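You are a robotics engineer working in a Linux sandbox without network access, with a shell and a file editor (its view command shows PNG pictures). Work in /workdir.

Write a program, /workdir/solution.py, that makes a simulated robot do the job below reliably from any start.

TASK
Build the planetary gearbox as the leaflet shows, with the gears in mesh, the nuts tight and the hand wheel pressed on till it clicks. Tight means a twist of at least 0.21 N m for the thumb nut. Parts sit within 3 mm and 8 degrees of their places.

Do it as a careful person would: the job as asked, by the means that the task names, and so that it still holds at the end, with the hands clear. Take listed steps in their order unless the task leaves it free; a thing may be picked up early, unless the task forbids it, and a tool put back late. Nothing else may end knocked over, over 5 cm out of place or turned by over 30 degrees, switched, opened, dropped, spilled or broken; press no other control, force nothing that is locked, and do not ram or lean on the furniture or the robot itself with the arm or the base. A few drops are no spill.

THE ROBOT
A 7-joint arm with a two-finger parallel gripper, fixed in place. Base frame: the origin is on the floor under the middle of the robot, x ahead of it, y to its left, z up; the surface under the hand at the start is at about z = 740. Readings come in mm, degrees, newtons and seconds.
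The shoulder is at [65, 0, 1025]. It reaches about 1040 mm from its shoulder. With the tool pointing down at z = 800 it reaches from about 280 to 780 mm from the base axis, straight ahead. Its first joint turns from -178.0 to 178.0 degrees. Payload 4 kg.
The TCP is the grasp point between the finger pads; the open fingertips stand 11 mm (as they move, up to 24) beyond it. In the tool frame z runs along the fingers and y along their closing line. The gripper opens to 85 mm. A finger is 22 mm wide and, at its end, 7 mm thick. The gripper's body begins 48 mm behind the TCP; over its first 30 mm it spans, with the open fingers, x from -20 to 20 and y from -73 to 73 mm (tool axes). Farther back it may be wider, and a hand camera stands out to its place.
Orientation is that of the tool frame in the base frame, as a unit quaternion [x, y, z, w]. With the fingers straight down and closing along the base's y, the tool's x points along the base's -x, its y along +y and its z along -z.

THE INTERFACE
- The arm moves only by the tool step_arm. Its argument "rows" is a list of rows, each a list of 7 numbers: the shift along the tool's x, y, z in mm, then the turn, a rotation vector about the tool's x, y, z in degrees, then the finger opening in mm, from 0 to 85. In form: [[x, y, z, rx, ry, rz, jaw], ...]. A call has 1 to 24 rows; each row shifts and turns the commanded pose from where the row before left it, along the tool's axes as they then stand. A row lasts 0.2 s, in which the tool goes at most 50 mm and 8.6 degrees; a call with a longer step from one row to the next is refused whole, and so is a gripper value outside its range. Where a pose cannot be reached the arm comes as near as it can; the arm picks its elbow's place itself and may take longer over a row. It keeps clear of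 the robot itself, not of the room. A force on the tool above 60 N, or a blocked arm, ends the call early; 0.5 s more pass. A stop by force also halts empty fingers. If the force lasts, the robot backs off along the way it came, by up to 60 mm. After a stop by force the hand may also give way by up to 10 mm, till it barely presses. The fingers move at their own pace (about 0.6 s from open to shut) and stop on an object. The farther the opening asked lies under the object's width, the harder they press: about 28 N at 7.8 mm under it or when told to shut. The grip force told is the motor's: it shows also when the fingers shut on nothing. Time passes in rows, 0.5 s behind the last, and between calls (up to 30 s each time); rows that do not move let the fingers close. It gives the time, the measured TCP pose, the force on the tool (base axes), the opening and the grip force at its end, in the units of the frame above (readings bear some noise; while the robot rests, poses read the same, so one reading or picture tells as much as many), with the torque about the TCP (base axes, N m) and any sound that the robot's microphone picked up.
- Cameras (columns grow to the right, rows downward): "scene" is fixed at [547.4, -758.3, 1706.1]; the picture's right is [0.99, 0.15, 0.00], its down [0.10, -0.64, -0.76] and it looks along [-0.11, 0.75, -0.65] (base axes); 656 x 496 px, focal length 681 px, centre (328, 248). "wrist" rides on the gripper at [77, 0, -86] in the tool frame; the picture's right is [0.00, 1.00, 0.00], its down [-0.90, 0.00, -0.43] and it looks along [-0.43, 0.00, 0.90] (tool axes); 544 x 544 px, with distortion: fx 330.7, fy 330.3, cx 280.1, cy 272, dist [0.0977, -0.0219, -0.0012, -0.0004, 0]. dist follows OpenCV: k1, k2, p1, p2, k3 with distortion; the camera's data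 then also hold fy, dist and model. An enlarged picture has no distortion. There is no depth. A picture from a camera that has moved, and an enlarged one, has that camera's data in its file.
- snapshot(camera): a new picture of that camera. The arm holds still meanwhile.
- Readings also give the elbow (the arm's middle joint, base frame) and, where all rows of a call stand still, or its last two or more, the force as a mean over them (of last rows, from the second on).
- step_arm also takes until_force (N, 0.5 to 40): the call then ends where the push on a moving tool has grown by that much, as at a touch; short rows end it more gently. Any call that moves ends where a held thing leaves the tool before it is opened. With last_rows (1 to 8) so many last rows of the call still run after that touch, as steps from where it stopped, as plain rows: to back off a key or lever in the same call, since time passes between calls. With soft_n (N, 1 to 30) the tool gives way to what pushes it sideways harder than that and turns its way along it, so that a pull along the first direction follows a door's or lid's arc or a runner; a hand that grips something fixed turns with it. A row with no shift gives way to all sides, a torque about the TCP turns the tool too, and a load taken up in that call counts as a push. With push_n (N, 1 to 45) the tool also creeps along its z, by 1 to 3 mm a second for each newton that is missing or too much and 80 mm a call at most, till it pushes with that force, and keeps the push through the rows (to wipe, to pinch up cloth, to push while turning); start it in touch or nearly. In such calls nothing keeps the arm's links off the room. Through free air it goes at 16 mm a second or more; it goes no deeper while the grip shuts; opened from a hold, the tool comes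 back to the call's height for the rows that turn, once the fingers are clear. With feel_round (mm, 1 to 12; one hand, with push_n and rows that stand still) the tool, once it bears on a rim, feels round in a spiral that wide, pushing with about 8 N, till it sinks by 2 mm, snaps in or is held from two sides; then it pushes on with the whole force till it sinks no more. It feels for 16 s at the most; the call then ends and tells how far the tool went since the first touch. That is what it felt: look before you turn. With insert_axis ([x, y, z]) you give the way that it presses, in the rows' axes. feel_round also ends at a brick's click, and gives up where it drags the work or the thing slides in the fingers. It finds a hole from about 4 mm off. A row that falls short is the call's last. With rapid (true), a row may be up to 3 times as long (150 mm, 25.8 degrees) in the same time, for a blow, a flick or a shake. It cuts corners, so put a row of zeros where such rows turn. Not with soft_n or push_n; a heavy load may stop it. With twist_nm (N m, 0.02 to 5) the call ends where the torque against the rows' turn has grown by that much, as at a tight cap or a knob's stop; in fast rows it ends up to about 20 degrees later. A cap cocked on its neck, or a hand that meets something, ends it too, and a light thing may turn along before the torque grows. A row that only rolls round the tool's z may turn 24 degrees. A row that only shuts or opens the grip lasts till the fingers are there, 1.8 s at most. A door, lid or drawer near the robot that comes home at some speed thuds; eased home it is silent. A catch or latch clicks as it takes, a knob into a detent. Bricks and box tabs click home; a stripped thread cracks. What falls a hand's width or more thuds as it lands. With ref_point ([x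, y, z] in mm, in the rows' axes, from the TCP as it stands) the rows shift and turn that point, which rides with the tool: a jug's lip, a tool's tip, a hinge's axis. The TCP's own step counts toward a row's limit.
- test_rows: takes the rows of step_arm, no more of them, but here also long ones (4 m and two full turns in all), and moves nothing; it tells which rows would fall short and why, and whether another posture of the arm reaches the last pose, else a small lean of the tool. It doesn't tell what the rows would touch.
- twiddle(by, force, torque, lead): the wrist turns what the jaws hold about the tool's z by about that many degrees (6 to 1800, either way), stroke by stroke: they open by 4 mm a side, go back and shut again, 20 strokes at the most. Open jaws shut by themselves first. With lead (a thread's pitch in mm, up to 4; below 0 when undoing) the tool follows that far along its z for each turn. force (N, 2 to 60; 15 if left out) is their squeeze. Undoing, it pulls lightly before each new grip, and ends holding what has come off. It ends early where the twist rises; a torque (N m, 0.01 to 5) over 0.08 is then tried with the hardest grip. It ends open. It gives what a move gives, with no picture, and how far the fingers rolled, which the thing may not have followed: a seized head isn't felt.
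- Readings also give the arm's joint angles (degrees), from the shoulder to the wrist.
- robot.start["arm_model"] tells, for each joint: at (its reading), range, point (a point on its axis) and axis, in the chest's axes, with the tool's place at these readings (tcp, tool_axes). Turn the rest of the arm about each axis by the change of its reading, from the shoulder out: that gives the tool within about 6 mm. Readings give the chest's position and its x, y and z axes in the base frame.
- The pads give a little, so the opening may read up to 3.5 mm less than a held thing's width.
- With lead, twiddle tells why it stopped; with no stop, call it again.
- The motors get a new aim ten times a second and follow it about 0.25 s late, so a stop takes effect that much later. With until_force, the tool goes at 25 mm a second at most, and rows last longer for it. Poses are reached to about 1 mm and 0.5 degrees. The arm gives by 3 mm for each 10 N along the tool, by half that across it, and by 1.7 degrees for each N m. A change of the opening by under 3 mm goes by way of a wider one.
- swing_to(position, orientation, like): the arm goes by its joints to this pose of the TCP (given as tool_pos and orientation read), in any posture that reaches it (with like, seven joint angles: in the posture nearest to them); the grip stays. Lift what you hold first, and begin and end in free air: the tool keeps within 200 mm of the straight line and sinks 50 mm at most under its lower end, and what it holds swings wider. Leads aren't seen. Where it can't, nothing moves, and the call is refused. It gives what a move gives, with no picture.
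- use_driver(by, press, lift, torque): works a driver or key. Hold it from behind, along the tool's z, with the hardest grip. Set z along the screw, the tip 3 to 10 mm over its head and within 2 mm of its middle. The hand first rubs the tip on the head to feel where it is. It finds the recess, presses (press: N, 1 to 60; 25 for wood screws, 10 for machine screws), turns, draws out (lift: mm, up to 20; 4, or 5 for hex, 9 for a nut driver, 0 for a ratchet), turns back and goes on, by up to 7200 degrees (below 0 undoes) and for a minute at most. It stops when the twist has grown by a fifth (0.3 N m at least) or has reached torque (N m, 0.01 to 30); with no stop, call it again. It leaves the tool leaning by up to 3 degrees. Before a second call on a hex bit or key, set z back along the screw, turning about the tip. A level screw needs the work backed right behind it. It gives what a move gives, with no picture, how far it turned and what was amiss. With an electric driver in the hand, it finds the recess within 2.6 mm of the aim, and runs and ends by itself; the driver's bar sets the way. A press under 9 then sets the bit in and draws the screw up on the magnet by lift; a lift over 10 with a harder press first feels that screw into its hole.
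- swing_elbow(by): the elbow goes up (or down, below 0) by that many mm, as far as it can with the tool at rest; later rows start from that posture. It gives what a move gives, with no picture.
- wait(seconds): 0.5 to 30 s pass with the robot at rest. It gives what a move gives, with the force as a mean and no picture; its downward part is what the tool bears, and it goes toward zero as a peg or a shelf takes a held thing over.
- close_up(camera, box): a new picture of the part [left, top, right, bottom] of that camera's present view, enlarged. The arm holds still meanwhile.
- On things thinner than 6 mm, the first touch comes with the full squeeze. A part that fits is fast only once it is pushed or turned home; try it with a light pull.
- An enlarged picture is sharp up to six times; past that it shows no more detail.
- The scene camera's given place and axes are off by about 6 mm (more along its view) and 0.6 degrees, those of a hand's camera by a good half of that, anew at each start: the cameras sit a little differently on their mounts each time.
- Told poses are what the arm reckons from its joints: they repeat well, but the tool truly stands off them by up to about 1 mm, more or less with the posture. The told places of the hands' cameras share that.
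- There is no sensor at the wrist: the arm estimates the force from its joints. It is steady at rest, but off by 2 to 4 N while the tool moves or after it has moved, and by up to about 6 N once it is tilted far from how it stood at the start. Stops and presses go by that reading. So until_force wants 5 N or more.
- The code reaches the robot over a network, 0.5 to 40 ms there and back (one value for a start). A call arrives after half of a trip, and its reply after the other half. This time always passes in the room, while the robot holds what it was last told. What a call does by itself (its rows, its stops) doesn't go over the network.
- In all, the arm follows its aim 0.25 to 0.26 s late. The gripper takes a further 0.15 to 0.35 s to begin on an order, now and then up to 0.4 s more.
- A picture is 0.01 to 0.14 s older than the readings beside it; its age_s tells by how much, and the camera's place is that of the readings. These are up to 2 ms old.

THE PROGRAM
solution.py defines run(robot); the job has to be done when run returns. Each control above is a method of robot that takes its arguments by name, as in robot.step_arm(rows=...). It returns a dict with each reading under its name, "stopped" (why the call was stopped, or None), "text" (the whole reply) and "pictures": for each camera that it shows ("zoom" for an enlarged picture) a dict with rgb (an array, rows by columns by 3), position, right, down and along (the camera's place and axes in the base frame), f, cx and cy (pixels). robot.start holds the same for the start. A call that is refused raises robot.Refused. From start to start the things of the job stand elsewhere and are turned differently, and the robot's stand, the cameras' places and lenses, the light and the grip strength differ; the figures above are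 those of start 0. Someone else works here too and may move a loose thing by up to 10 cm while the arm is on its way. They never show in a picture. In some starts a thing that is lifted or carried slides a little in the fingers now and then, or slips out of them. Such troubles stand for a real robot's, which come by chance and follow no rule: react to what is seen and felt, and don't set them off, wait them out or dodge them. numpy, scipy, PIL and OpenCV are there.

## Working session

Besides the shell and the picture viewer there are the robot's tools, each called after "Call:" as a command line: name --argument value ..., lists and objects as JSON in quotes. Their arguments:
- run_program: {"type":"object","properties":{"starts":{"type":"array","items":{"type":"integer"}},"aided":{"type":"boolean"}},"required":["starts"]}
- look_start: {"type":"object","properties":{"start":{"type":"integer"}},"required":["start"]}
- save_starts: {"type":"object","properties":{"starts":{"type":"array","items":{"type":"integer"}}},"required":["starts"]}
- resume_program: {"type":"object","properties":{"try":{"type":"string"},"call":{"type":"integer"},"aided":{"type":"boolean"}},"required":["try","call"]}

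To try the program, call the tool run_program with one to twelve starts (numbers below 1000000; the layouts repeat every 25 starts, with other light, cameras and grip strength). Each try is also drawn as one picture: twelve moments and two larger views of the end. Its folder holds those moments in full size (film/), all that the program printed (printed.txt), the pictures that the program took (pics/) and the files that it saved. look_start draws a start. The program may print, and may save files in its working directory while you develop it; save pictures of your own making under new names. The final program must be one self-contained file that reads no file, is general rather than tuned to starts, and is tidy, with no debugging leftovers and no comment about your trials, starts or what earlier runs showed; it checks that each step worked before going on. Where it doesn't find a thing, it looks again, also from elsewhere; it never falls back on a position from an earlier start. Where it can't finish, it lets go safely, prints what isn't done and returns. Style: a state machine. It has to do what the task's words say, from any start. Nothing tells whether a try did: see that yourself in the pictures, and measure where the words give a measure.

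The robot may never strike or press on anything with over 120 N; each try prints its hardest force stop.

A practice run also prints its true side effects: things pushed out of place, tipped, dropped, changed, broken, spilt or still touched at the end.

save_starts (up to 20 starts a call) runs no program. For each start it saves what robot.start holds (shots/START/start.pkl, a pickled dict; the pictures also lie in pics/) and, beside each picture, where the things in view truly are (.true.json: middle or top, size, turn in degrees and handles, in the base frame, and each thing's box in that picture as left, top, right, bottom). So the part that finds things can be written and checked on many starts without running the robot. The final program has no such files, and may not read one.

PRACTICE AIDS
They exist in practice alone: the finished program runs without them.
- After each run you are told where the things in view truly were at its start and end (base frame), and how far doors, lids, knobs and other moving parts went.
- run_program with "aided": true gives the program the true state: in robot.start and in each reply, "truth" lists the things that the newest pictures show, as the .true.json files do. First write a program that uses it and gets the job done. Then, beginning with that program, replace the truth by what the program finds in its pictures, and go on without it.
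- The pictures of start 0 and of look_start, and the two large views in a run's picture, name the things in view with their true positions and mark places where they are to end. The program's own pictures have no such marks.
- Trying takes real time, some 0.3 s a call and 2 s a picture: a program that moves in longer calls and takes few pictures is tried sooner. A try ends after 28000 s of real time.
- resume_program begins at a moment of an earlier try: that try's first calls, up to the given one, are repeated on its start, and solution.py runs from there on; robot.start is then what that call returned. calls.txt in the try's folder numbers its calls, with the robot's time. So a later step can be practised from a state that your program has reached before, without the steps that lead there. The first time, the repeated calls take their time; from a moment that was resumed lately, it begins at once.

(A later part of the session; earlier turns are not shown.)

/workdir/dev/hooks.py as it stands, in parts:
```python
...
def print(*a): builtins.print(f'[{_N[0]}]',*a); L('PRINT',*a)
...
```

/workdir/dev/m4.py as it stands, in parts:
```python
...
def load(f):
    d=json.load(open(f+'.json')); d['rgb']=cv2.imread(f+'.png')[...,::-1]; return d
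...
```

Call:
run_program --starts '[300,301,302,303,304,305,306,307,308,309,310,311]'

```text
start 300: the program ran to its end; ended at 1387 s after 596 calls; force stops 0; side effects: none; picture: runs/043_start300/film.png
truly, at the start (base frame, mm): planet carrier middle [272.0, 249.0, 759.0], turned 28.0 degrees; ring gear middle [218.0, 629.0, 748.0], turned 100.0 degrees; sun gear middle [-80.0, 690.0, 773.0], turned 26.0 degrees; bearing bridge middle [625.0, 336.0, 744.0], turned 137.0 degrees; planet gear middle [102.0, 446.0, 755.0], turned -49.0 degrees; planet bush middle [531.0, -20.0, 755.0], turned -143.0 degrees; spacer middle [389.0, 268.0, 750.0], turned 162.0 degrees; planet gear middle [163.0, 399.0, 755.0], turned 108.0 degrees; planet bush middle [593.0, 170.0, 755.0], turned 98.0 degrees; spacer middle [230.0, 344.0, 750.0], turned 84.0 degrees; planet gear middle [110.0, 783.0, 755.0], turned -163.0 degrees; planet bush middle [653.0, -55.0, 755.0], turned -126.0 degrees; spacer middle [511.0, 399.0, 750.0], turned 176.0 degrees; thumb nut middle [368.0, 167.0, 747.0], turned -41.0 degrees; thumb nut middle [714.0, 125.0, 747.0], turned 35.0 degrees; thumb nut middle [417.0, 221.0, 747.0], turned -63.0 degrees
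truly, at the end (base frame, mm): planet carrier middle [338.0, 420.0, 771.0], turned 75.0 degrees; ring gear middle [356.0, 415.0, 769.0], turned 75.0 degrees; sun gear middle [347.0, 417.0, 795.0], turned -1.0 degrees; bearing bridge middle [342.0, 436.0, 802.0], turned -165.0 degrees; planet gear middle [312.0, 428.0, 776.0], turned -135.0 degrees; planet bush middle [312.0, 428.0, 776.0], turned -132.0 degrees; planet gear middle [356.0, 383.0, 776.0], turned 106.0 degrees; planet bush middle [372.0, 443.0, 776.0], turned 150.0 degrees; spacer middle [294.0, 365.0, 787.0], turned 71.0 degrees; planet gear middle [372.0, 443.0, 776.0], turned 166.0 degrees; planet bush middle [356.0, 383.0, 776.0], turned -34.0 degrees; spacer middle [418.0, 399.0, 787.0], turned -95.0 degrees; thumb nut middle [294.0, 365.0, 813.0], turned -54.0 degrees; thumb nut middle [418.0, 398.0, 813.0], turned 149.0 degrees; thumb nut middle [327.0, 489.0, 813.0], turned 171.0 degrees; hand wheel middle [347.0, 418.0, 827.0], turned 20.0 degrees
planet carrier: not under the hand
the gearbox is built

start 301: the program ran to its end; ended at 1500 s after 656 calls; force stops 0; side effects: none; picture: runs/043_start301/film.png
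truly, at the start (base frame, mm): planet carrier middle [285.0, 330.0, 759.0], turned -94.0 degrees; ring gear middle [339.0, 604.0, 748.0], turned 148.0 degrees; sun gear middle [142.0, 567.0, 773.0], turned 74.0 degrees; bearing bridge middle [667.0, 251.0, 744.0], turned 39.0 degrees; planet gear middle [212.0, 470.0, 755.0], turned 154.0 degrees; planet bush middle [762.0, 160.0, 755.0], turned 18.0 degrees; spacer middle [293.0, 216.0, 750.0], turned -178.0 degrees; planet gear middle [29.0, 559.0, 755.0], turned 135.0 degrees; planet bush middle [623.0, 2.0, 755.0], turned -87.0 degrees; spacer middle [221.0, 397.0, 750.0], turned 107.0 degrees; planet gear middle [205.0, 756.0, 755.0], turned 64.0 degrees; planet bush middle [640.0, -104.0, 755.0], turned 144.0 degrees; spacer middle [573.0, -86.0, 750.0], turned -151.0 degrees; thumb nut middle [823.0, 63.0, 747.0], turned 30.0 degrees; thumb nut middle [560.0, 12.0, 747.0], turned 3.0 degrees; thumb nut middle [412.0, 117.0, 747.0], turned 55.0 degrees
truly, at the end (base frame, mm): planet carrier middle [455.0, 302.0, 771.0], turned -165.0 degrees; ring gear middle [449.0, 320.0, 769.0], turned -165.0 degrees; sun gear middle [452.0, 311.0, 795.0], turned 1.0 degrees; bearing bridge middle [470.0, 306.0, 802.0], turned 75.0 degrees; planet gear middle [418.0, 320.0, 776.0], turned 75.0 degrees; planet bush middle [477.0, 336.0, 776.0], turned 44.0 degrees; spacer middle [400.0, 259.0, 787.0], turned 101.0 degrees; planet gear middle [461.0, 277.0, 776.0], turned 134.0 degrees; planet bush middle [461.0, 277.0, 776.0], turned -141.0 degrees; planet gear middle [477.0, 336.0, 776.0], turned 15.0 degrees; planet bush middle [417.0, 320.0, 776.0], turned 166.0 degrees; spacer middle [524.0, 292.0, 787.0],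 turned -58.0 degrees; thumb nut middle [524.0, 292.0, 813.0], turned 143.0 degrees; thumb nut middle [433.0, 383.0, 813.0], turned -81.0 degrees; thumb nut middle [400.0, 259.0, 813.0], turned 53.0 degrees; hand wheel middle [452.0, 311.0, 827.0], turned 73.0 degrees
planet bush: slipped from the fingers
thumb nut: not between the fingers
the gearbox is built

start 302: the program ran to its end; ended at 1430 s after 609 calls; force stops 0; side effects: none; picture: runs/043_start302/film.png
truly, at the start (base frame, mm): planet carrier middle [280.0, 667.0, 759.0], turned -8.0 degrees; ring gear middle [86.0, 610.0, 748.0], turned -46.0 degrees; sun gear middle [248.0, 844.0, 773.0], turned 7.0 degrees; bearing bridge middle [496.0, 307.0, 744.0], turned 58.0 degrees; planet gear middle [-27.0, 713.0, 755.0], turned 169.0 degrees; planet bush middle [305.0, 238.0, 755.0], turned 139.0 degrees; spacer middle [396.0, 592.0, 750.0], turned -103.0 degrees; planet gear middle [-105.0, 652.0, 755.0], turned -50.0 degrees; planet bush middle [615.0, 23.0, 755.0], turned 78.0 degrees; spacer middle [338.0, 310.0, 750.0], turned -32.0 degrees; planet gear middle [130.0, 395.0, 755.0], turned -171.0 degrees; planet bush middle [262.0, 323.0, 755.0], turned 103.0 degrees; spacer middle [418.0, 203.0, 750.0], turned 125.0 degrees; thumb nut middle [537.0, 30.0, 747.0], turned -15.0 degrees; thumb nut middle [464.0, 27.0, 747.0], turned 2.0 degrees; thumb nut middle [404.0, 114.0, 747.0], turned -121.0 degrees
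truly, at the end (base frame, mm): planet carrier middle [302.0, 455.0, 771.0], turned 76.0 degrees; ring gear middle [304.0, 446.0, 769.0], turned -45.0 degrees; sun gear middle [311.0, 453.0, 795.0], turned 5.0 degrees; bearing bridge middle [329.0, 448.0, 802.0], turned 75.0 degrees; planet gear middle [336.0, 479.0, 776.0], turned 133.0 degrees; planet bush middle [321.0, 418.0, 776.0], turned -176.0 degrees; spacer middle [292.0, 525.0, 787.0], turned -147.0 degrees; planet gear middle [275.0, 461.0, 776.0], turned -136.0 degrees; planet bush middle [336.0, 478.0, 776.0], turned 155.0 degrees; spacer middle [259.0, 401.0, 787.0], turned -115.0 degrees; planet gear middle [321.0, 418.0, 776.0], turned -166.0 degrees; planet bush middle [276.0, 461.0, 776.0], turned 72.0 degrees; thumb nut middle [382.0, 434.0, 813.0], turned 113.0 degrees; thumb nut middle [292.0, 524.0, 813.0], turned -88.0 degrees; thumb nut middle [259.0, 400.0, 813.0], turned -117.0 degrees; hand wheel middle [311.0, 453.0, 826.0], turned 108.0 degrees
the gearbox is built

start 303: the program ran to its end; ended at 1411 s after 616 calls; force stops 0; side effects: none; picture: runs/043_start303/film.png
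truly, at the start (base frame, mm): planet carrier middle [141.0, 544.0, 759.0], turned -9.0 degrees; ring gear middle [329.0, 594.0, 748.0], turned 35.0 degrees; sun gear middle [91.0, 706.0, 773.0], turned 174.0 degrees; bearing bridge middle [758.0, 136.0, 744.0], turned -43.0 degrees; planet gear middle [18.0, 616.0, 755.0], turned -27.0 degrees; planet bush middle [541.0, 192.0, 755.0], turned 132.0 degrees; spacer middle [507.0, 50.0, 750.0], turned -138.0 degrees; planet gear middle [214.0, 667.0, 755.0], turned 151.0 degrees; planet bush middle [561.0, 28.0, 755.0], turned 143.0 degrees; spacer middle [304.0, 340.0, 750.0], turned 144.0 degrees; planet gear middle [312.0, 870.0, 755.0], turned -150.0 degrees; planet bush middle [244.0, 351.0, 755.0], turned 64.0 degrees; spacer middle [542.0, 127.0, 750.0], turned -19.0 degrees; thumb nut middle [646.0, 66.0, 747.0], turned 1.0 degrees; thumb nut middle [532.0, 348.0, 747.0], turned -51.0 degrees; thumb nut middle [642.0, 430.0, 747.0], turned 0.0 degrees
truly, at the end (base frame, mm): planet carrier middle [424.0, 424.0, 771.0], turned -46.0 degrees; ring gear middle [427.0, 415.0, 769.0], turned 75.0 degrees; sun gear middle [417.0, 418.0, 795.0], turned -153.0 degrees; bearing bridge middle [404.0, 405.0, 802.0], turned -45.0 degrees; planet gear middle [426.0, 383.0, 776.0], turned -43.0 degrees; planet bush middle [443.0, 442.0, 776.0], turned 163.0 degrees; planet gear middle [383.0, 428.0, 776.0], turned 77.0 degrees; planet bush middle [426.0, 383.0, 776.0], turned -137.0 degrees; spacer middle [365.0, 365.0, 787.0], turned 131.0 degrees; planet gear middle [443.0, 442.0, 776.0], turned -165.0 degrees; planet bush middle [383.0, 428.0, 776.0], turned 18.0 degrees; spacer middle [489.0, 398.0, 787.0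], turned 50.0 degrees; thumb nut middle [365.0, 365.0, 813.0], turned 24.0 degrees; thumb nut middle [489.0, 398.0, 813.0], turned 104.0 degrees; thumb nut middle [398.0, 489.0, 813.0], turned -135.0 degrees; hand wheel middle [417.0, 417.0, 827.0], turned 95.0 degrees
the gearbox is built

start 304: the program ran to its end; ended at 2142 s after 904 calls; force stops 0; side effects: none; picture: runs/043_start304/film.png
truly, at the start (base frame, mm): planet carrier middle [199.0, 413.0, 759.0], turned 145.0 degrees; ring gear middle [309.0, 545.0, 748.0], turned -78.0 degrees; sun gear middle [172.0, 725.0, 773.0], turned -125.0 degrees; bearing bridge middle [867.0, 68.0, 744.0], turned -25.0 degrees; planet gear middle [88.0, 446.0, 755.0], turned -72.0 degrees; planet bush middle [324.0, 158.0, 755.0], turned 9.0 degrees; spacer middle [232.0, 277.0, 750.0], turned -14.0 degrees; planet gear middle [118.0, 577.0, 755.0], turned 4.0 degrees; planet bush middle [569.0, 295.0, 755.0], turned -113.0 degrees; spacer middle [613.0, 194.0, 750.0], turned 145.0 degrees; planet gear middle [85.0, 661.0, 755.0], turned 141.0 degrees; planet bush middle [374.0, 125.0, 755.0], turned -161.0 degrees; spacer middle [302.0, 202.0, 750.0], turned -118.0 degrees; thumb nut middle [501.0, 78.0, 747.0], turned 69.0 degrees; thumb nut middle [462.0, 19.0, 747.0], turned -110.0 degrees; thumb nut middle [693.0, 256.0, 747.0], turned -106.0 degrees
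truly, at the end (base frame, mm): planet carrier middle [409.0, 349.0, 771.0], turned 76.0 degrees; ring gear middle [415.0, 356.0, 769.0], turned -165.0 degrees; sun gear middle [417.0, 346.0, 795.0], turned -117.0 degrees; bearing bridge middle [404.0, 334.0, 802.0], turned -45.0 degrees; planet gear middle [427.0, 313.0, 776.0], turned -77.0 degrees; planet bush middle [382.0, 356.0, 776.0], turned -11.0 degrees; planet gear middle [382.0, 356.0, 776.0], turned -76.0 degrees; planet bush middle [442.0, 372.0, 776.0], turned 93.0 degrees; spacer middle [489.0, 327.0, 787.0], turned -173.0 degrees; planet gear middle [443.0, 372.0, 776.0], turned 104.0 degrees; planet bush middle [427.0, 312.0, 776.0], turned -118.0 degrees; spacer middle [365.0, 294.0, 787.0], turned -107.0 degrees; thumb nut middle [398.0, 418.0, 813.0], turned -44.0 degrees; thumb nut middle [365.0, 294.0, 813.0], turned -109.0 degrees; thumb nut middle [489.0, 327.0, 813.0], turned 7.0 degrees; hand wheel middle [417.0, 347.0, 827.0], turned -2.0 degrees
planet bush: slipped from the fingers
planet bush: the fingers met something
planet bush: the fingers met something
planet bush: the fingers met something
planet bush: the fingers met something
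planet bush: the fingers met something
planet bush: the fingers met something
planet bush: the fingers met something
planet bush: the fingers met something
planet bush: the fingers met something
planet bush: the fingers met something
planet bush: the fingers met something
planet bush: not between the fingers
planet bush: the arm fell short
planet bush: not under the hand
the gearbox is built

start 305: the program ran to its end; ended at 1522 s after 714 calls; force stops 0; side effects: none; picture: runs/043_start305/film.png
truly, at the start (base frame, mm): planet carrier middle [139.0, 493.0, 759.0], turned 12.0 degrees; ring gear middle [263.0, 639.0, 748.0], turned -149.0 degrees; sun gear middle [-5.0, 574.0, 773.0], turned 14.0 degrees; bearing bridge middle [653.0, 348.0, 744.0], turned -4.0 degrees; planet gear middle [144.0, 867.0, 755.0], turned -13.0 degrees; planet bush middle [624.0, 64.0, 755.0], turned -95.0 degrees; spacer middle [207.0, 401.0, 750.0], turned -135.0 degrees; planet gear middle [58.0, 748.0, 755.0], turned 168.0 degrees; planet bush middle [487.0, 552.0, 755.0], turned -57.0 degrees; spacer middle [487.0, 318.0, 750.0], turned -78.0 degrees; planet gear middle [53.0, 654.0, 755.0], turned -49.0 degrees; planet bush middle [527.0, 92.0, 755.0], turned -56.0 degrees; spacer middle [511.0, 140.0, 750.0], turned 113.0 degrees; thumb nut middle [448.0, 124.0, 747.0], turned 36.0 degrees; thumb nut middle [690.0, 135.0, 747.0], turned -179.0 degrees; thumb nut middle [527.0, 514.0, 747.0], turned -32.0 degrees
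truly, at the end (base frame, mm): planet carrier middle [373.0, 455.0, 771.0], turned 75.0 degrees; ring gear middle [379.0, 462.0, 769.0], turned -165.0 degrees; sun gear middle [381.0, 452.0, 795.0], turned 2.0 degrees; bearing bridge middle [368.0, 439.0, 802.0], turned -45.0 degrees; planet gear middle [407.0, 479.0, 776.0], turned -46.0 degrees; planet bush middle [391.0, 418.0, 776.0], turned -15.0 degrees; spacer middle [363.0, 524.0, 787.0], turned 171.0 degrees; planet gear middle [347.0, 462.0, 776.0], turned 74.0 degrees; planet bush middle [407.0, 479.0, 776.0], turned -52.0 degrees; planet gear middle [391.0, 418.0, 776.0], turned -45.0 degrees; planet bush middle [347.0, 462.0, 776.0], turned -46.0 degrees; spacer middle [330.0, 400.0, 787.0], turned 137.0 degrees; thumb nut middle [329.0, 400.0, 813.0], turned 47.0 degrees; thumb nut middle [453.0, 434.0, 813.0], turned -59.0 degrees; thumb nut middle [362.0, 524.0, 813.0], turned 147.0 degrees; hand wheel middle [381.0, 452.0, 827.0], turned -95.0 degrees
the gearbox is built

start 306: the program ran to its end; ended at 1364 s after 589 calls; force stops 0; side effects: none; picture: runs/043_start306/film.png
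truly, at the start (base frame, mm): planet carrier middle [99.0, 575.0, 759.0], turned 33.0 degrees; ring gear middle [268.0, 657.0, 748.0], turned -54.0 degrees; sun gear middle [14.0, 759.0, 773.0], turned 53.0 degrees; bearing bridge middle [575.0, 291.0, 744.0], turned -69.0 degrees; planet gear middle [210.0, 372.0, 755.0], turned -49.0 degrees; planet bush middle [458.0, 140.0, 755.0], turned 94.0 degrees; spacer middle [720.0, 195.0, 750.0], turned 102.0 degrees; planet gear middle [177.0, 482.0, 755.0], turned -3.0 degrees; planet bush middle [492.0, 553.0, 755.0], turned 129.0 degrees; spacer middle [297.0, 262.0, 750.0], turned 168.0 degrees; planet gear middle [-42.0, 620.0, 755.0], turned 85.0 degrees; planet bush middle [291.0, 350.0, 755.0], turned -128.0 degrees; spacer middle [333.0, 302.0, 750.0], turned -107.0 degrees; thumb nut middle [432.0, 192.0, 747.0], turned 122.0 degrees; thumb nut middle [632.0, 108.0, 747.0], turned 153.0 degrees; thumb nut middle [558.0, 129.0, 747.0], turned -8.0 degrees
truly, at the end (base frame, mm): planet carrier middle [373.0, 455.0, 771.0], turned 74.0 degrees; ring gear middle [379.0, 462.0, 769.0], turned -165.0 degrees; sun gear middle [382.0, 453.0, 795.0], turned 27.0 degrees; bearing bridge middle [369.0, 439.0, 802.0], turned -45.0 degrees; planet gear middle [390.0, 418.0, 776.0], turned -43.0 degrees; planet bush middle [390.0, 418.0, 776.0], turned 153.0 degrees; planet gear middle [347.0, 463.0, 776.0], turned -73.0 degrees; planet bush middle [407.0, 477.0, 776.0], turned 101.0 degrees; spacer middle [330.0, 400.0, 787.0], turned 176.0 degrees; planet gear middle [407.0, 477.0, 776.0], turned 46.0 degrees; planet bush middle [347.0, 463.0, 776.0], turned -171.0 degrees; spacer middle [363.0, 525.0, 787.0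], turned -157.0 degrees; thumb nut middle [329.0, 400.0, 813.0], turned 110.0 degrees; thumb nut middle [453.0, 434.0, 813.0], turned -90.0 degrees; thumb nut middle [362.0, 524.0, 813.0], turned -122.0 degrees; hand wheel middle [382.0, 453.0, 827.0], turned 167.0 degrees
spacer: not under the hand
the gearbox is built

start 307: the program ran to its end; ended at 1540 s after 740 calls; force stops 0; side effects: none; picture: runs/043_start307/film.png
truly, at the start (base frame, mm): planet carrier middle [285.0, 221.0, 759.0], turned 46.0 degrees; ring gear middle [121.0, 431.0, 748.0], turned -162.0 degrees; sun gear middle [249.0, 600.0, 773.0], turned 73.0 degrees; bearing bridge middle [668.0, 223.0, 744.0], turned 151.0 degrees; planet gear middle [232.0, 336.0, 755.0], turned 93.0 degrees; planet bush middle [452.0, 116.0, 755.0], turned 97.0 degrees; spacer middle [570.0, 298.0, 750.0], turned 93.0 degrees; planet gear middle [63.0, 672.0, 755.0], turned -51.0 degrees; planet bush middle [555.0, 26.0, 755.0], turned 121.0 degrees; spacer middle [626.0, -29.0, 750.0], turned -160.0 degrees; planet gear middle [242.0, 813.0, 755.0], turned -111.0 degrees; planet bush middle [426.0, 78.0, 755.0], turned 109.0 degrees; spacer middle [467.0, 33.0, 750.0], turned 124.0 degrees; thumb nut middle [757.0, 3.0, 747.0], turned -93.0 degrees; thumb nut middle [733.0, 78.0, 747.0], turned -60.0 degrees; thumb nut middle [571.0, 113.0, 747.0], turned -150.0 degrees
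truly, at the end (base frame, mm): planet carrier middle [423.0, 353.0, 771.0], turned -45.0 degrees; ring gear middle [415.0, 356.0, 769.0], turned -165.0 degrees; sun gear middle [417.0, 346.0, 795.0], turned 92.0 degrees; bearing bridge middle [413.0, 365.0, 802.0], turned -165.0 degrees; planet gear middle [427.0, 313.0, 776.0], turned 105.0 degrees; planet bush middle [426.0, 312.0, 776.0], turned 157.0 degrees; spacer middle [489.0, 328.0, 787.0], turned 144.0 degrees; planet gear middle [382.0, 356.0, 776.0], turned -136.0 degrees; planet bush middle [442.0, 373.0, 776.0], turned 160.0 degrees; planet gear middle [442.0, 373.0, 776.0], turned -165.0 degrees; planet bush middle [382.0, 356.0, 776.0], turned 121.0 degrees; spacer middle [365.0, 295.0, 787.0], turned 166.0 degrees; thumb nut middle [398.0, 418.0, 813.0], turned -178.0 degrees; thumb nut middle [489.0, 328.0, 813.0], turned 63.0 degrees; thumb nut middle [365.0, 294.0, 813.0], turned -144.0 degrees; hand wheel middle [417.0, 346.0, 827.0], turned 24.0 degrees
the gearbox is built

start 308: the program ran to its end; ended at 1474 s after 645 calls; force stops 0; side effects: none; picture: runs/043_start308/film.png
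truly, at the start (base frame, mm): planet carrier middle [118.0, 443.0, 759.0], turned 83.0 degrees; ring gear middle [244.0, 651.0, 748.0], turned -135.0 degrees; sun gear middle [310.0, 527.0, 773.0], turned -9.0 degrees; bearing bridge middle [836.0, 256.0, 744.0], turned -70.0 degrees; planet gear middle [400.0, 258.0, 755.0], turned -22.0 degrees; planet bush middle [547.0, 344.0, 755.0], turned 130.0 degrees; spacer middle [421.0, 165.0, 750.0], turned -139.0 degrees; planet gear middle [127.0, 720.0, 755.0], turned 58.0 degrees; planet bush middle [689.0, 282.0, 755.0], turned 148.0 degrees; spacer middle [298.0, 309.0, 750.0], turned 33.0 degrees; planet gear middle [-7.0, 658.0, 755.0], turned 35.0 degrees; planet bush middle [530.0, 43.0, 755.0], turned -116.0 degrees; spacer middle [722.0, 182.0, 750.0], turned -177.0 degrees; thumb nut middle [768.0, 46.0, 747.0], turned 89.0 degrees; thumb nut middle [591.0, 22.0, 747.0], turned -47.0 degrees; thumb nut middle [502.0, 140.0, 747.0], turned -27.0 degrees
truly, at the end (base frame, mm): planet carrier middle [408.0, 419.0, 771.0], turned 76.0 degrees; ring gear middle [414.0, 426.0, 769.0], turned -165.0 degrees; sun gear middle [417.0, 417.0, 795.0], turned 2.0 degrees; bearing bridge middle [405.0, 404.0, 802.0], turned -45.0 degrees; planet gear middle [426.0, 382.0, 776.0], turned 13.0 degrees; planet bush middle [426.0, 382.0, 776.0], turned -170.0 degrees; planet gear middle [442.0, 442.0, 776.0], turned 15.0 degrees; planet bush middle [442.0, 443.0, 776.0], turned 173.0 degrees; spacer middle [365.0, 365.0, 787.0], turned 24.0 degrees; planet gear middle [382.0, 425.0, 776.0], turned -46.0 degrees; planet bush middle [382.0, 426.0, 776.0], turned -88.0 degrees; spacer middle [489.0, 398.0, 787.0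], turned -112.0 degrees; thumb nut middle [489.0, 398.0, 813.0], turned -123.0 degrees; thumb nut middle [398.0, 489.0, 813.0], turned -139.0 degrees; thumb nut middle [365.0, 365.0, 813.0], turned -20.0 degrees; hand wheel middle [417.0, 417.0, 826.0], turned 107.0 degrees
bearing bridge: slipped from the fingers
thumb nut: slipped from the fingers
the gearbox is built

start 309: the program ran to its end; ended at 1428 s after 643 calls; force stops 0; side effects: none; picture: runs/043_start309/film.png
truly, at the start (base frame, mm): planet carrier middle [152.0, 492.0, 759.0], turned 51.0 degrees; ring gear middle [281.0, 600.0, 748.0], turned -23.0 degrees; sun gear middle [222.0, 778.0, 773.0], turned -90.0 degrees; bearing bridge middle [570.0, 264.0, 744.0], turned -125.0 degrees; planet gear middle [49.0, 508.0, 755.0], turned 34.0 degrees; planet bush middle [503.0, 101.0, 755.0], turned 79.0 degrees; spacer middle [591.0, 70.0, 750.0], turned 101.0 degrees; planet gear middle [136.0, 699.0, 755.0], turned -11.0 degrees; planet bush middle [521.0, 525.0, 755.0], turned 47.0 degrees; spacer middle [235.0, 348.0, 750.0], turned -138.0 degrees; planet gear middle [49.0, 610.0, 755.0], turned 79.0 degrees; planet bush middle [368.0, 246.0, 755.0], turned -145.0 degrees; spacer middle [644.0, 99.0, 750.0], turned 23.0 degrees; thumb nut middle [469.0, 192.0, 747.0], turned 87.0 degrees; thumb nut middle [709.0, 135.0, 747.0], turned 118.0 degrees; thumb nut middle [806.0, 188.0, 747.0], turned -140.0 degrees
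truly, at the end (base frame, mm): planet carrier middle [409.0, 419.0, 771.0], turned 75.0 degrees; ring gear middle [410.0, 411.0, 769.0], turned -45.0 degrees; sun gear middle [417.0, 417.0, 795.0], turned -88.0 degrees; bearing bridge middle [413.0, 435.0, 802.0], turned -165.0 degrees; planet gear middle [426.0, 383.0, 776.0], turned 14.0 degrees; planet bush middle [427.0, 383.0, 776.0], turned 146.0 degrees; spacer middle [365.0, 365.0, 787.0], turned 145.0 degrees; planet gear middle [442.0, 443.0, 776.0], turned -46.0 degrees; planet bush middle [442.0, 443.0, 776.0], turned 50.0 degrees; planet gear middle [383.0, 427.0, 776.0], turned -16.0 degrees; planet bush middle [383.0, 427.0, 776.0], turned -167.0 degrees; spacer middle [489.0, 398.0, 787.0], turned 90.0 degrees; thumb nut middle [365.0, 365.0, 813.0], turned 84.0 degrees; thumb nut middle [489.0, 398.0, 813.0], turned -120.0 degrees; thumb nut middle [398.0, 489.0, 813.0], turned 110.0 degrees; hand wheel middle [417.0, 417.0, 826.0], turned 44.0 degrees
planet carrier: not under the hand
the gearbox is built

start 310: the program ran to its end; ended at 1471 s after 656 calls; force stops 0; side effects: none; picture: runs/043_start310/film.png
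truly, at the start (base frame, mm): planet carrier middle [315.0, 419.0, 759.0], turned -30.0 degrees; ring gear middle [446.0, 601.0, 748.0], turned -81.0 degrees; sun gear middle [193.0, 639.0, 773.0], turned -177.0 degrees; bearing bridge middle [730.0, 222.0, 744.0], turned 50.0 degrees; planet gear middle [228.0, 359.0, 755.0], turned 5.0 degrees; planet bush middle [389.0, 213.0, 755.0], turned 109.0 degrees; spacer middle [659.0, 70.0, 750.0], turned 111.0 degrees; planet gear middle [252.0, 503.0, 755.0], turned 110.0 degrees; planet bush middle [888.0, 323.0, 755.0], turned -9.0 degrees; spacer middle [578.0, 67.0, 750.0], turned -132.0 degrees; planet gear middle [416.0, 788.0, 755.0], turned 114.0 degrees; planet bush middle [565.0, 180.0, 755.0], turned -42.0 degrees; spacer middle [797.0, 108.0, 750.0], turned -53.0 degrees; thumb nut middle [636.0, 121.0, 747.0], turned -137.0 degrees; thumb nut middle [766.0, 50.0, 747.0], turned -45.0 degrees; thumb nut middle [511.0, 146.0, 747.0], turned -42.0 degrees
truly, at the end (base frame, mm): planet carrier middle [529.0, 389.0, 771.0], turned -45.0 degrees; ring gear middle [521.0, 392.0, 769.0], turned -165.0 degrees; sun gear middle [523.0, 382.0, 795.0], turned 122.0 degrees; bearing bridge middle [541.0, 378.0, 802.0], turned 75.0 degrees; planet gear middle [533.0, 348.0, 776.0], turned 15.0 degrees; planet bush middle [488.0, 392.0, 776.0], turned 84.0 degrees; spacer middle [504.0, 454.0, 787.0], turned 114.0 degrees; planet gear middle [488.0, 392.0, 776.0], turned 44.0 degrees; spacer middle [471.0, 330.0, 787.0], turned -107.0 degrees; planet gear middle [548.0, 408.0, 776.0], turned 75.0 degrees; planet bush middle [533.0, 348.0, 776.0], turned 19.0 degrees; thumb nut middle [504.0, 454.0, 813.0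], turned 105.0 degrees; thumb nut middle [595.0, 363.0, 813.0], turned 79.0 degrees; thumb nut middle [471.0, 330.0, 813.0], turned -47.0 degrees; hand wheel middle [523.0, 382.0, 827.0], turned -103.0 degrees
the gearbox is built

start 311: the program ran to its end; ended at 1455 s after 654 calls; force stops 0; side effects: none; picture: runs/043_start311/film.png
truly, at the start (base frame, mm): planet carrier middle [187.0, 496.0, 759.0], turned 67.0 degrees; ring gear middle [320.0, 584.0, 748.0], turned 53.0 degrees; sun gear middle [206.0, 692.0, 773.0], turned -62.0 degrees; bearing bridge middle [621.0, 183.0, 744.0], turned -4.0 degrees; planet gear middle [177.0, 338.0, 755.0], turned 101.0 degrees; planet bush middle [660.0, 327.0, 755.0], turned 162.0 degrees; spacer middle [419.0, 129.0, 750.0], turned -107.0 degrees; planet gear middle [63.0, 585.0, 755.0], turned 170.0 degrees; planet bush middle [479.0, 134.0, 755.0], turned -118.0 degrees; spacer middle [559.0, 10.0, 750.0], turned -97.0 degrees; planet gear middle [122.0, 624.0, 755.0], turned -137.0 degrees; planet bush middle [309.0, 278.0, 755.0], turned 178.0 degrees; spacer middle [276.0, 396.0, 750.0], turned -100.0 degrees; thumb nut middle [777.0, 10.0, 747.0], turned 0.0 degrees; thumb nut middle [847.0, 223.0, 747.0], turned -115.0 degrees; thumb nut middle [523.0, 46.0, 747.0], turned -152.0 degrees
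truly, at the end (base frame, mm): planet carrier middle [459.0, 389.0, 771.0], turned -45.0 degrees; ring gear middle [446.0, 375.0, 769.0], turned -45.0 degrees; sun gear middle [453.0, 382.0, 795.0], turned -120.0 degrees; bearing bridge middle [470.0, 377.0, 802.0], turned 75.0 degrees; planet gear middle [462.0, 347.0, 776.0], turned 106.0 degrees; planet bush middle [479.0, 408.0, 776.0], turned 178.0 degrees; spacer middle [400.0, 330.0, 787.0], turned -81.0 degrees; planet gear middle [418.0, 391.0, 776.0], turned 74.0 degrees; planet bush middle [462.0, 348.0, 776.0], turned -59.0 degrees; spacer middle [524.0, 363.0, 787.0], turned -36.0 degrees; planet gear middle [479.0, 408.0, 776.0], turned 165.0 degrees; planet bush middle [418.0, 392.0, 776.0], turned 146.0 degrees; thumb nut middle [524.0, 363.0, 813.0], turned 133.0 degrees; thumb nut middle [433.0, 453.0, 813.0], turned 117.0 degrees; thumb nut middle [400.0, 330.0, 813.0], turned -133.0 degrees; hand wheel middle [453.0, 382.0, 827.0], turned 178.0 degrees
thumb nut: not under the hand
the gearbox is built
```

```bash
cd /workdir; python3 - <<'EOF'
import cv2,glob,numpy as np,os
ims=[]
for r in sorted(glob.glob('runs/043_*')):
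    p=sorted(glob.glob(r+'/pics/*.png'),key=lambda f:int(os.path.basename(f).split('_')[0]))
    a=cv2.imread(r+'/film.png')[600:1000,760:1160]
    a=cv2.resize(a,(320,320),interpolation=cv2.INTER_AREA); cv2.putText(a,r[-3:],(5,310),0,0.7,(255,255,255),2); ims.append(a)
cv2.imwrite('tmp/a.png',np.vstack([np.hstack(ims[i:i+4]) for i in (0,4,8)]))
EOF
awk '{printf "%s:%s ", $1, substr($4,1,2)} NR>200{exit}' runs/043_start304/calls.txt | cut -c400-1400; ls runs/043_start304/pics | grep png | head -90 | tr '\n' ' '
```

```text
69:st 70:st 71:wa 72:cl 73:st 74:wa 75:sn 76:cl 77:st 78:wa 79:cl 80:st 81:st 82:st 83:st 84:st 85:st 86:st 87:st 88:wa 89:sn 90:st 91:wa 92:cl 93:st 94:wa 95:cl 96:st 97:wa 98:cl 99:st 100:wa 101:cl 102:st 103:st 104:st 105:st 106:wa 107:sn 108:st 109:wa 110:cl 111:st 112:wa 113:cl 114:st 115:wa 116:cl 117:st 118:wa 119:cl 120:st 121:st 122:st 123:st 124:wa 125:sn 126:st 127:wa 128:cl 129:st 130:wa 131:cl 132:st 133:wa 134:cl 135:st 136:wa 137:cl 138:st 139:st 140:st 141:st 142:wa 143:sn 144:st 145:wa 146:cl 147:st 148:wa 149:cl 150:st 151:wa 152:cl 153:st 154:wa 155:cl 156:st 157:st 158:st 159:st 160:wa 161:sn 162:st 163:wa 164:cl 165:st 166:wa 167:cl 168:st 169:wa 170:cl 171:st 172:wa 173:cl 174:st 175:st 176:st 177:st 178:wa 179:sn 180:st 181:wa 182:cl 183:st 184:wa 185:cl 186:st 187:wa 188:cl 189:st 190:wa 191:cl 192:st 193:st 194:st 195:st 196:wa 197:sn 198:st 199:wa 200:cl 201:st 
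000_scene.png 000_wrist.png 006_wrist.png 010_wrist.png 013_wrist.png 017_wrist.png 020_wrist.png 024_wrist.png 027_wrist.png 031_wrist.png 035_wrist.png 040_zoom.png 043_zoom.png 047_zoom.png 051_zoom.png 054_zoom.png 058_wrist.png 062_wrist.png 063_zoom.png 067_zoom.png 076_zoom.png 077_zoom.png 087_zoom.png 091_wrist.png 092_zoom.png 095_zoom.png 107_wrist.png 111_zoom.png 114_zoom.png 118_zoom.png 122_zoom.png 128_wrist.png 132_zoom.png 135_zoom.png 138_zoom.png 142_zoom.png 148_wrist.png 152_zoom.png 155_zoom.png 158_zoom.png 162_zoom.png 168_wrist.png 171_zoom.png 175_zoom.png 178_zoom.png 182_zoom.png 188_wrist.png 191_zoom.png 195_zoom.png 198_zoom.png 202_zoom.png 208_wrist.png 211_zoom.png 214_zoom.png 218_zoom.png 222_zoom.png 228_wrist.png 231_zoom.png 234_zoom.png 237_zoom.png 241_zoom.png 248_wrist.png 251_wrist.png 254_wrist.png 257_wrist.png 260_wrist.png 264_wrist.png 267_wrist.png 270_wrist.png 273_wrist.png 278_wrist.png 281_wrist.png 284_wrist.png 285_zoom.png 288_zoom.png 296_zoom.png 297_zoom.png 298_zoom.png 307_zoom.png 310_wrist.png 311_zoom.png 314_zoom.png 322_zoom.png 323_zoom.png 324_zoom.png 333_zoom.png 336_zoom.png 339_zoom.png 342_zoom.png 346_zoom.png 
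```

View /workdir/tmp/a.png

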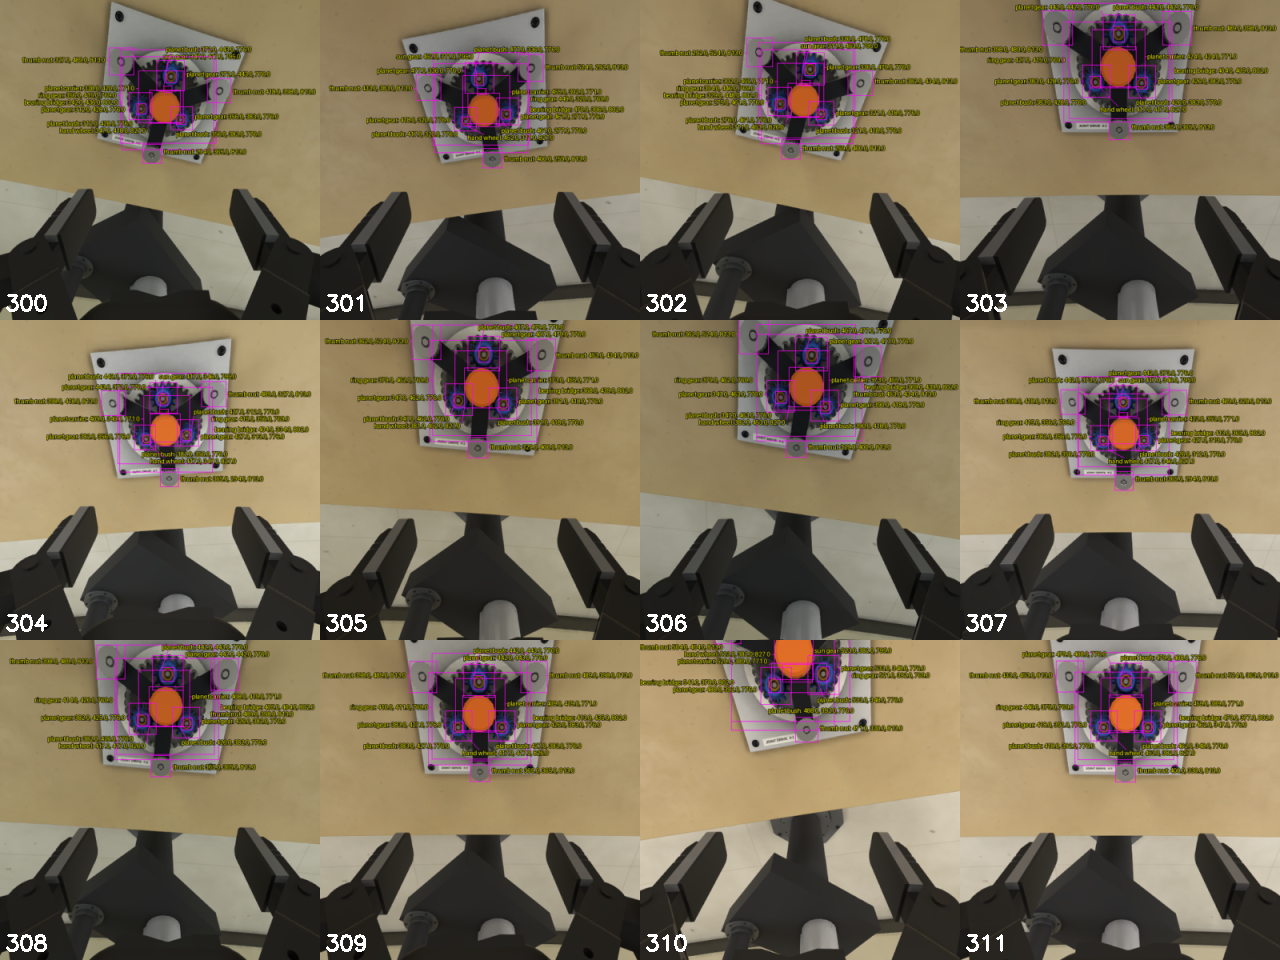

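View /workdir/runs/043_start304/film.png

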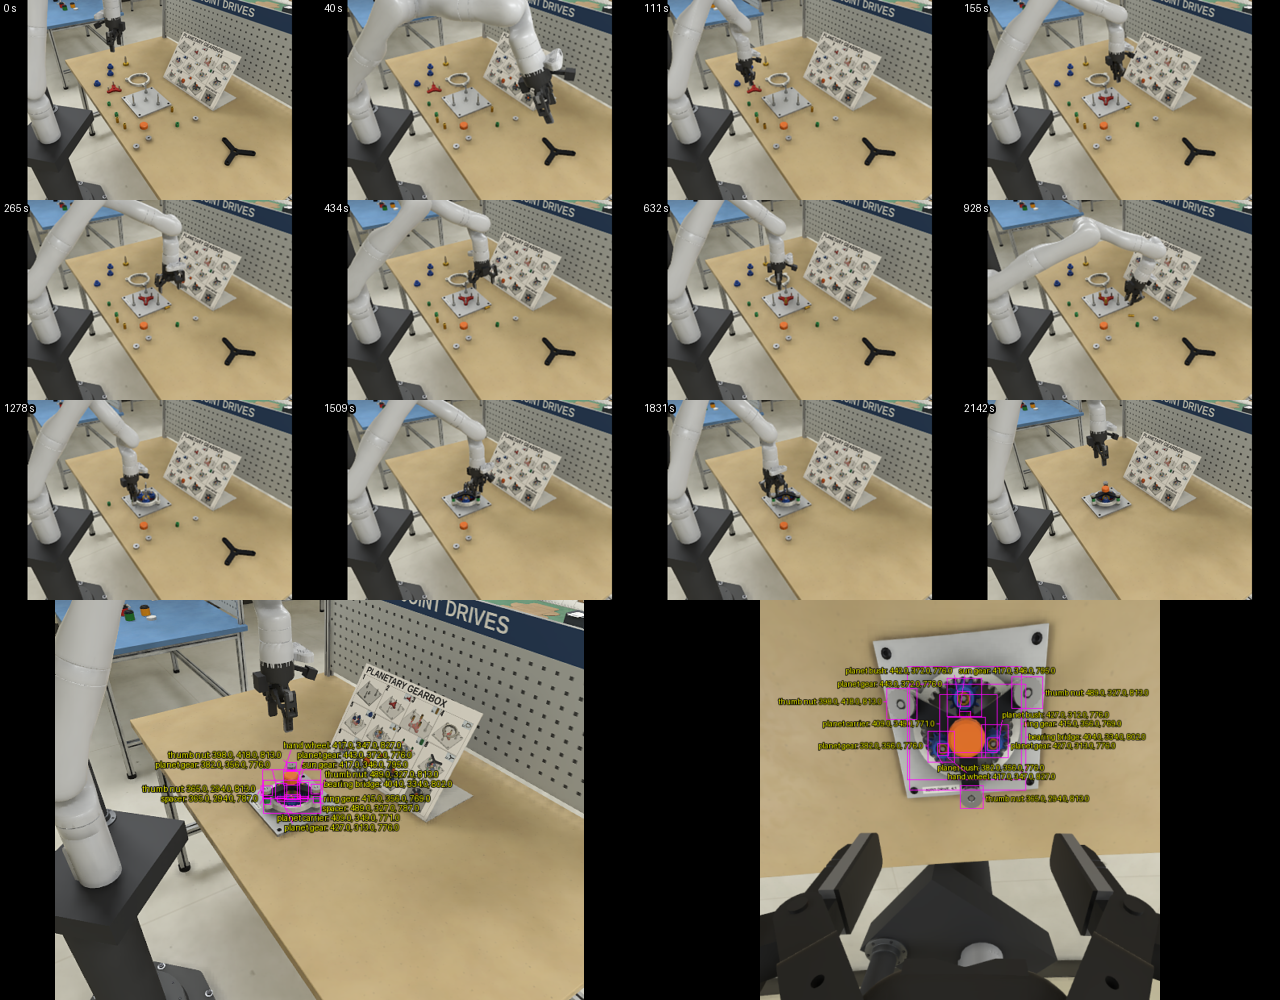

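```bash
cd /workdir && python3 - <<'EOF'
import cv2,numpy as np,json
ims=[]
for n in ('107_wrist','114_zoom','122_zoom','142_zoom','202_zoom','241_zoom'):
    a=cv2.resize(cv2.imread(f'runs/043_start304/pics/{n}.png'),(360,360),interpolation=cv2.INTER_AREA); cv2.putText(a,n,(5,350),0,0.6,(255,255,255),2); ims.append(a)
    j=json.load(open(f'runs/043_start304/pics/{n}.json')); print(n,j.get('position'),j.get('along'))
cv2.imwrite('tmp/a.png',np.vstack([np.hstack(ims[:3]),np.hstack(ims[3:])]))
EOF
sed -n '99,105p' runs/043_start304/calls.txt
```

```text
107_wrist [525.7, 399.6, 1063.4] [-0.329, -0.2809, -0.9016]
114_zoom [623.9, 374.8, 964.9] [-0.3574, -0.2395, -0.9027]
122_zoom [615.5, 401.2, 846.3] [-0.4971, -0.5457, -0.6746]
142_zoom [615.9, 400.9, 846.5] [-0.5019, -0.5438, -0.6726]
202_zoom [613.3, 397.8, 851.3] [-0.4723, -0.5148, -0.7154]
241_zoom [615.5, 401.1, 846.5] [-0.4967, -0.5445, -0.6759]
99 197.0 s step_arm
100 198.2 s wait
101 198.2 s close_up
102 199.2 s step_arm
103 200.8 s step_arm
104 202.7 s step_arm
105 205.1 s step_arm
```

View /workdir/tmp/a.png

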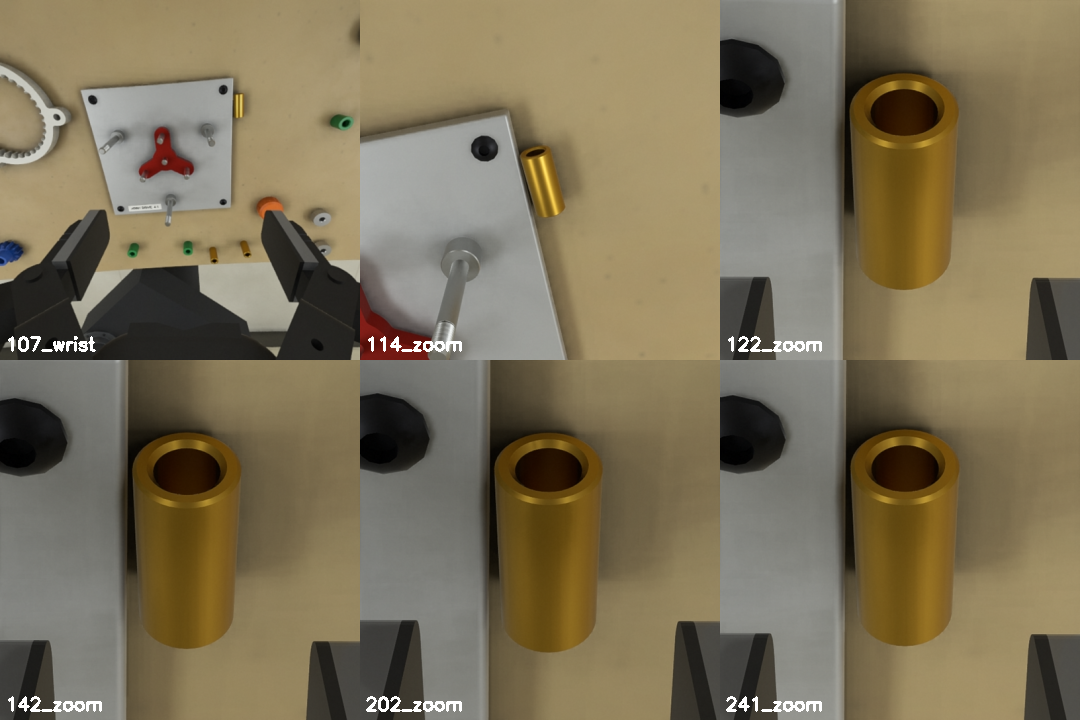

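```bash
cd /workdir; cat dev/h3.py | head -30; ls runs/032_start129 | grep "^s0" | head -5
```

```text
# offline test of planner timing
exec(open('/workdir/dev/h1.py').read())
src=open('dev/hooks.py').read(); exec(src[src.index('def _load'):src.index('STOP=')])
start=pickle.load(open(glob.glob('/workdir/shots/*/start.pkl')[0],'rb'))
class R: start=start
def getjob(run,n):
    job=_load(state(run,n),R); a=Arm(R); 
    for k in('upper_arm','forearm','wrist_limit','held','heard','reply'): 
        if getattr(job.arm,k,None) is None: setattr(job.arm,k,getattr(a,k))
    job.pilot=Pilot(job.arm,job.eye,job.bench); return job
if sys.argv[0].endswith('h3.py'):
  job=getjob('runs/013_start25',52); P=job.pilot
  def rep(th):
    t=time.time(); g=P.grip(th); t1=time.time()
    if g is None: print(th.part.name,None,f'{t1-t:.1f}s'); return
    load=Thing(th.part,inv(g.tool)); job.arm.held=job.arm.width=g.width; job.arm.aim=th.T@g.tool
    pl=None if g.fits else P.free_place(load,g.rest)
    print(th.part.name,f'{t1-t:.1f}s {time.time()-t1:.1f}s',g.width,g.opening,'rest',g.tilt,'askew',round(tilt_of(g.tool@DOWN)),g.fits,job.arm.coordinates(th.T@g.tool).round(),'' if pl is None else job.arm.coordinates(pl@g.tool).round(),flush=True)
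  for part,tilt in((BUSH,90),(SPACER,90),(NUT,90),(NUT,180),(PLANET,118),(PLANET,180),(SUN,106),(WHEEL,180),(WHEEL,90)):
    for yaw in (0,90,180):
        T=pose(500,190,0,yaw+25)@twist([0,0,0,0,tilt,0])@pose(yaw=7*(part.shape.period>0)); T=raised(T,TABLE-apply(T,part.shape.skin)[:,2].min()); print(tilt,yaw,end=' '); rep(Thing(part,T))
s0054_choose.z
s0058_grasp.z
s0065_carry.z
s0066_aim.z
s0078_choose.z
```

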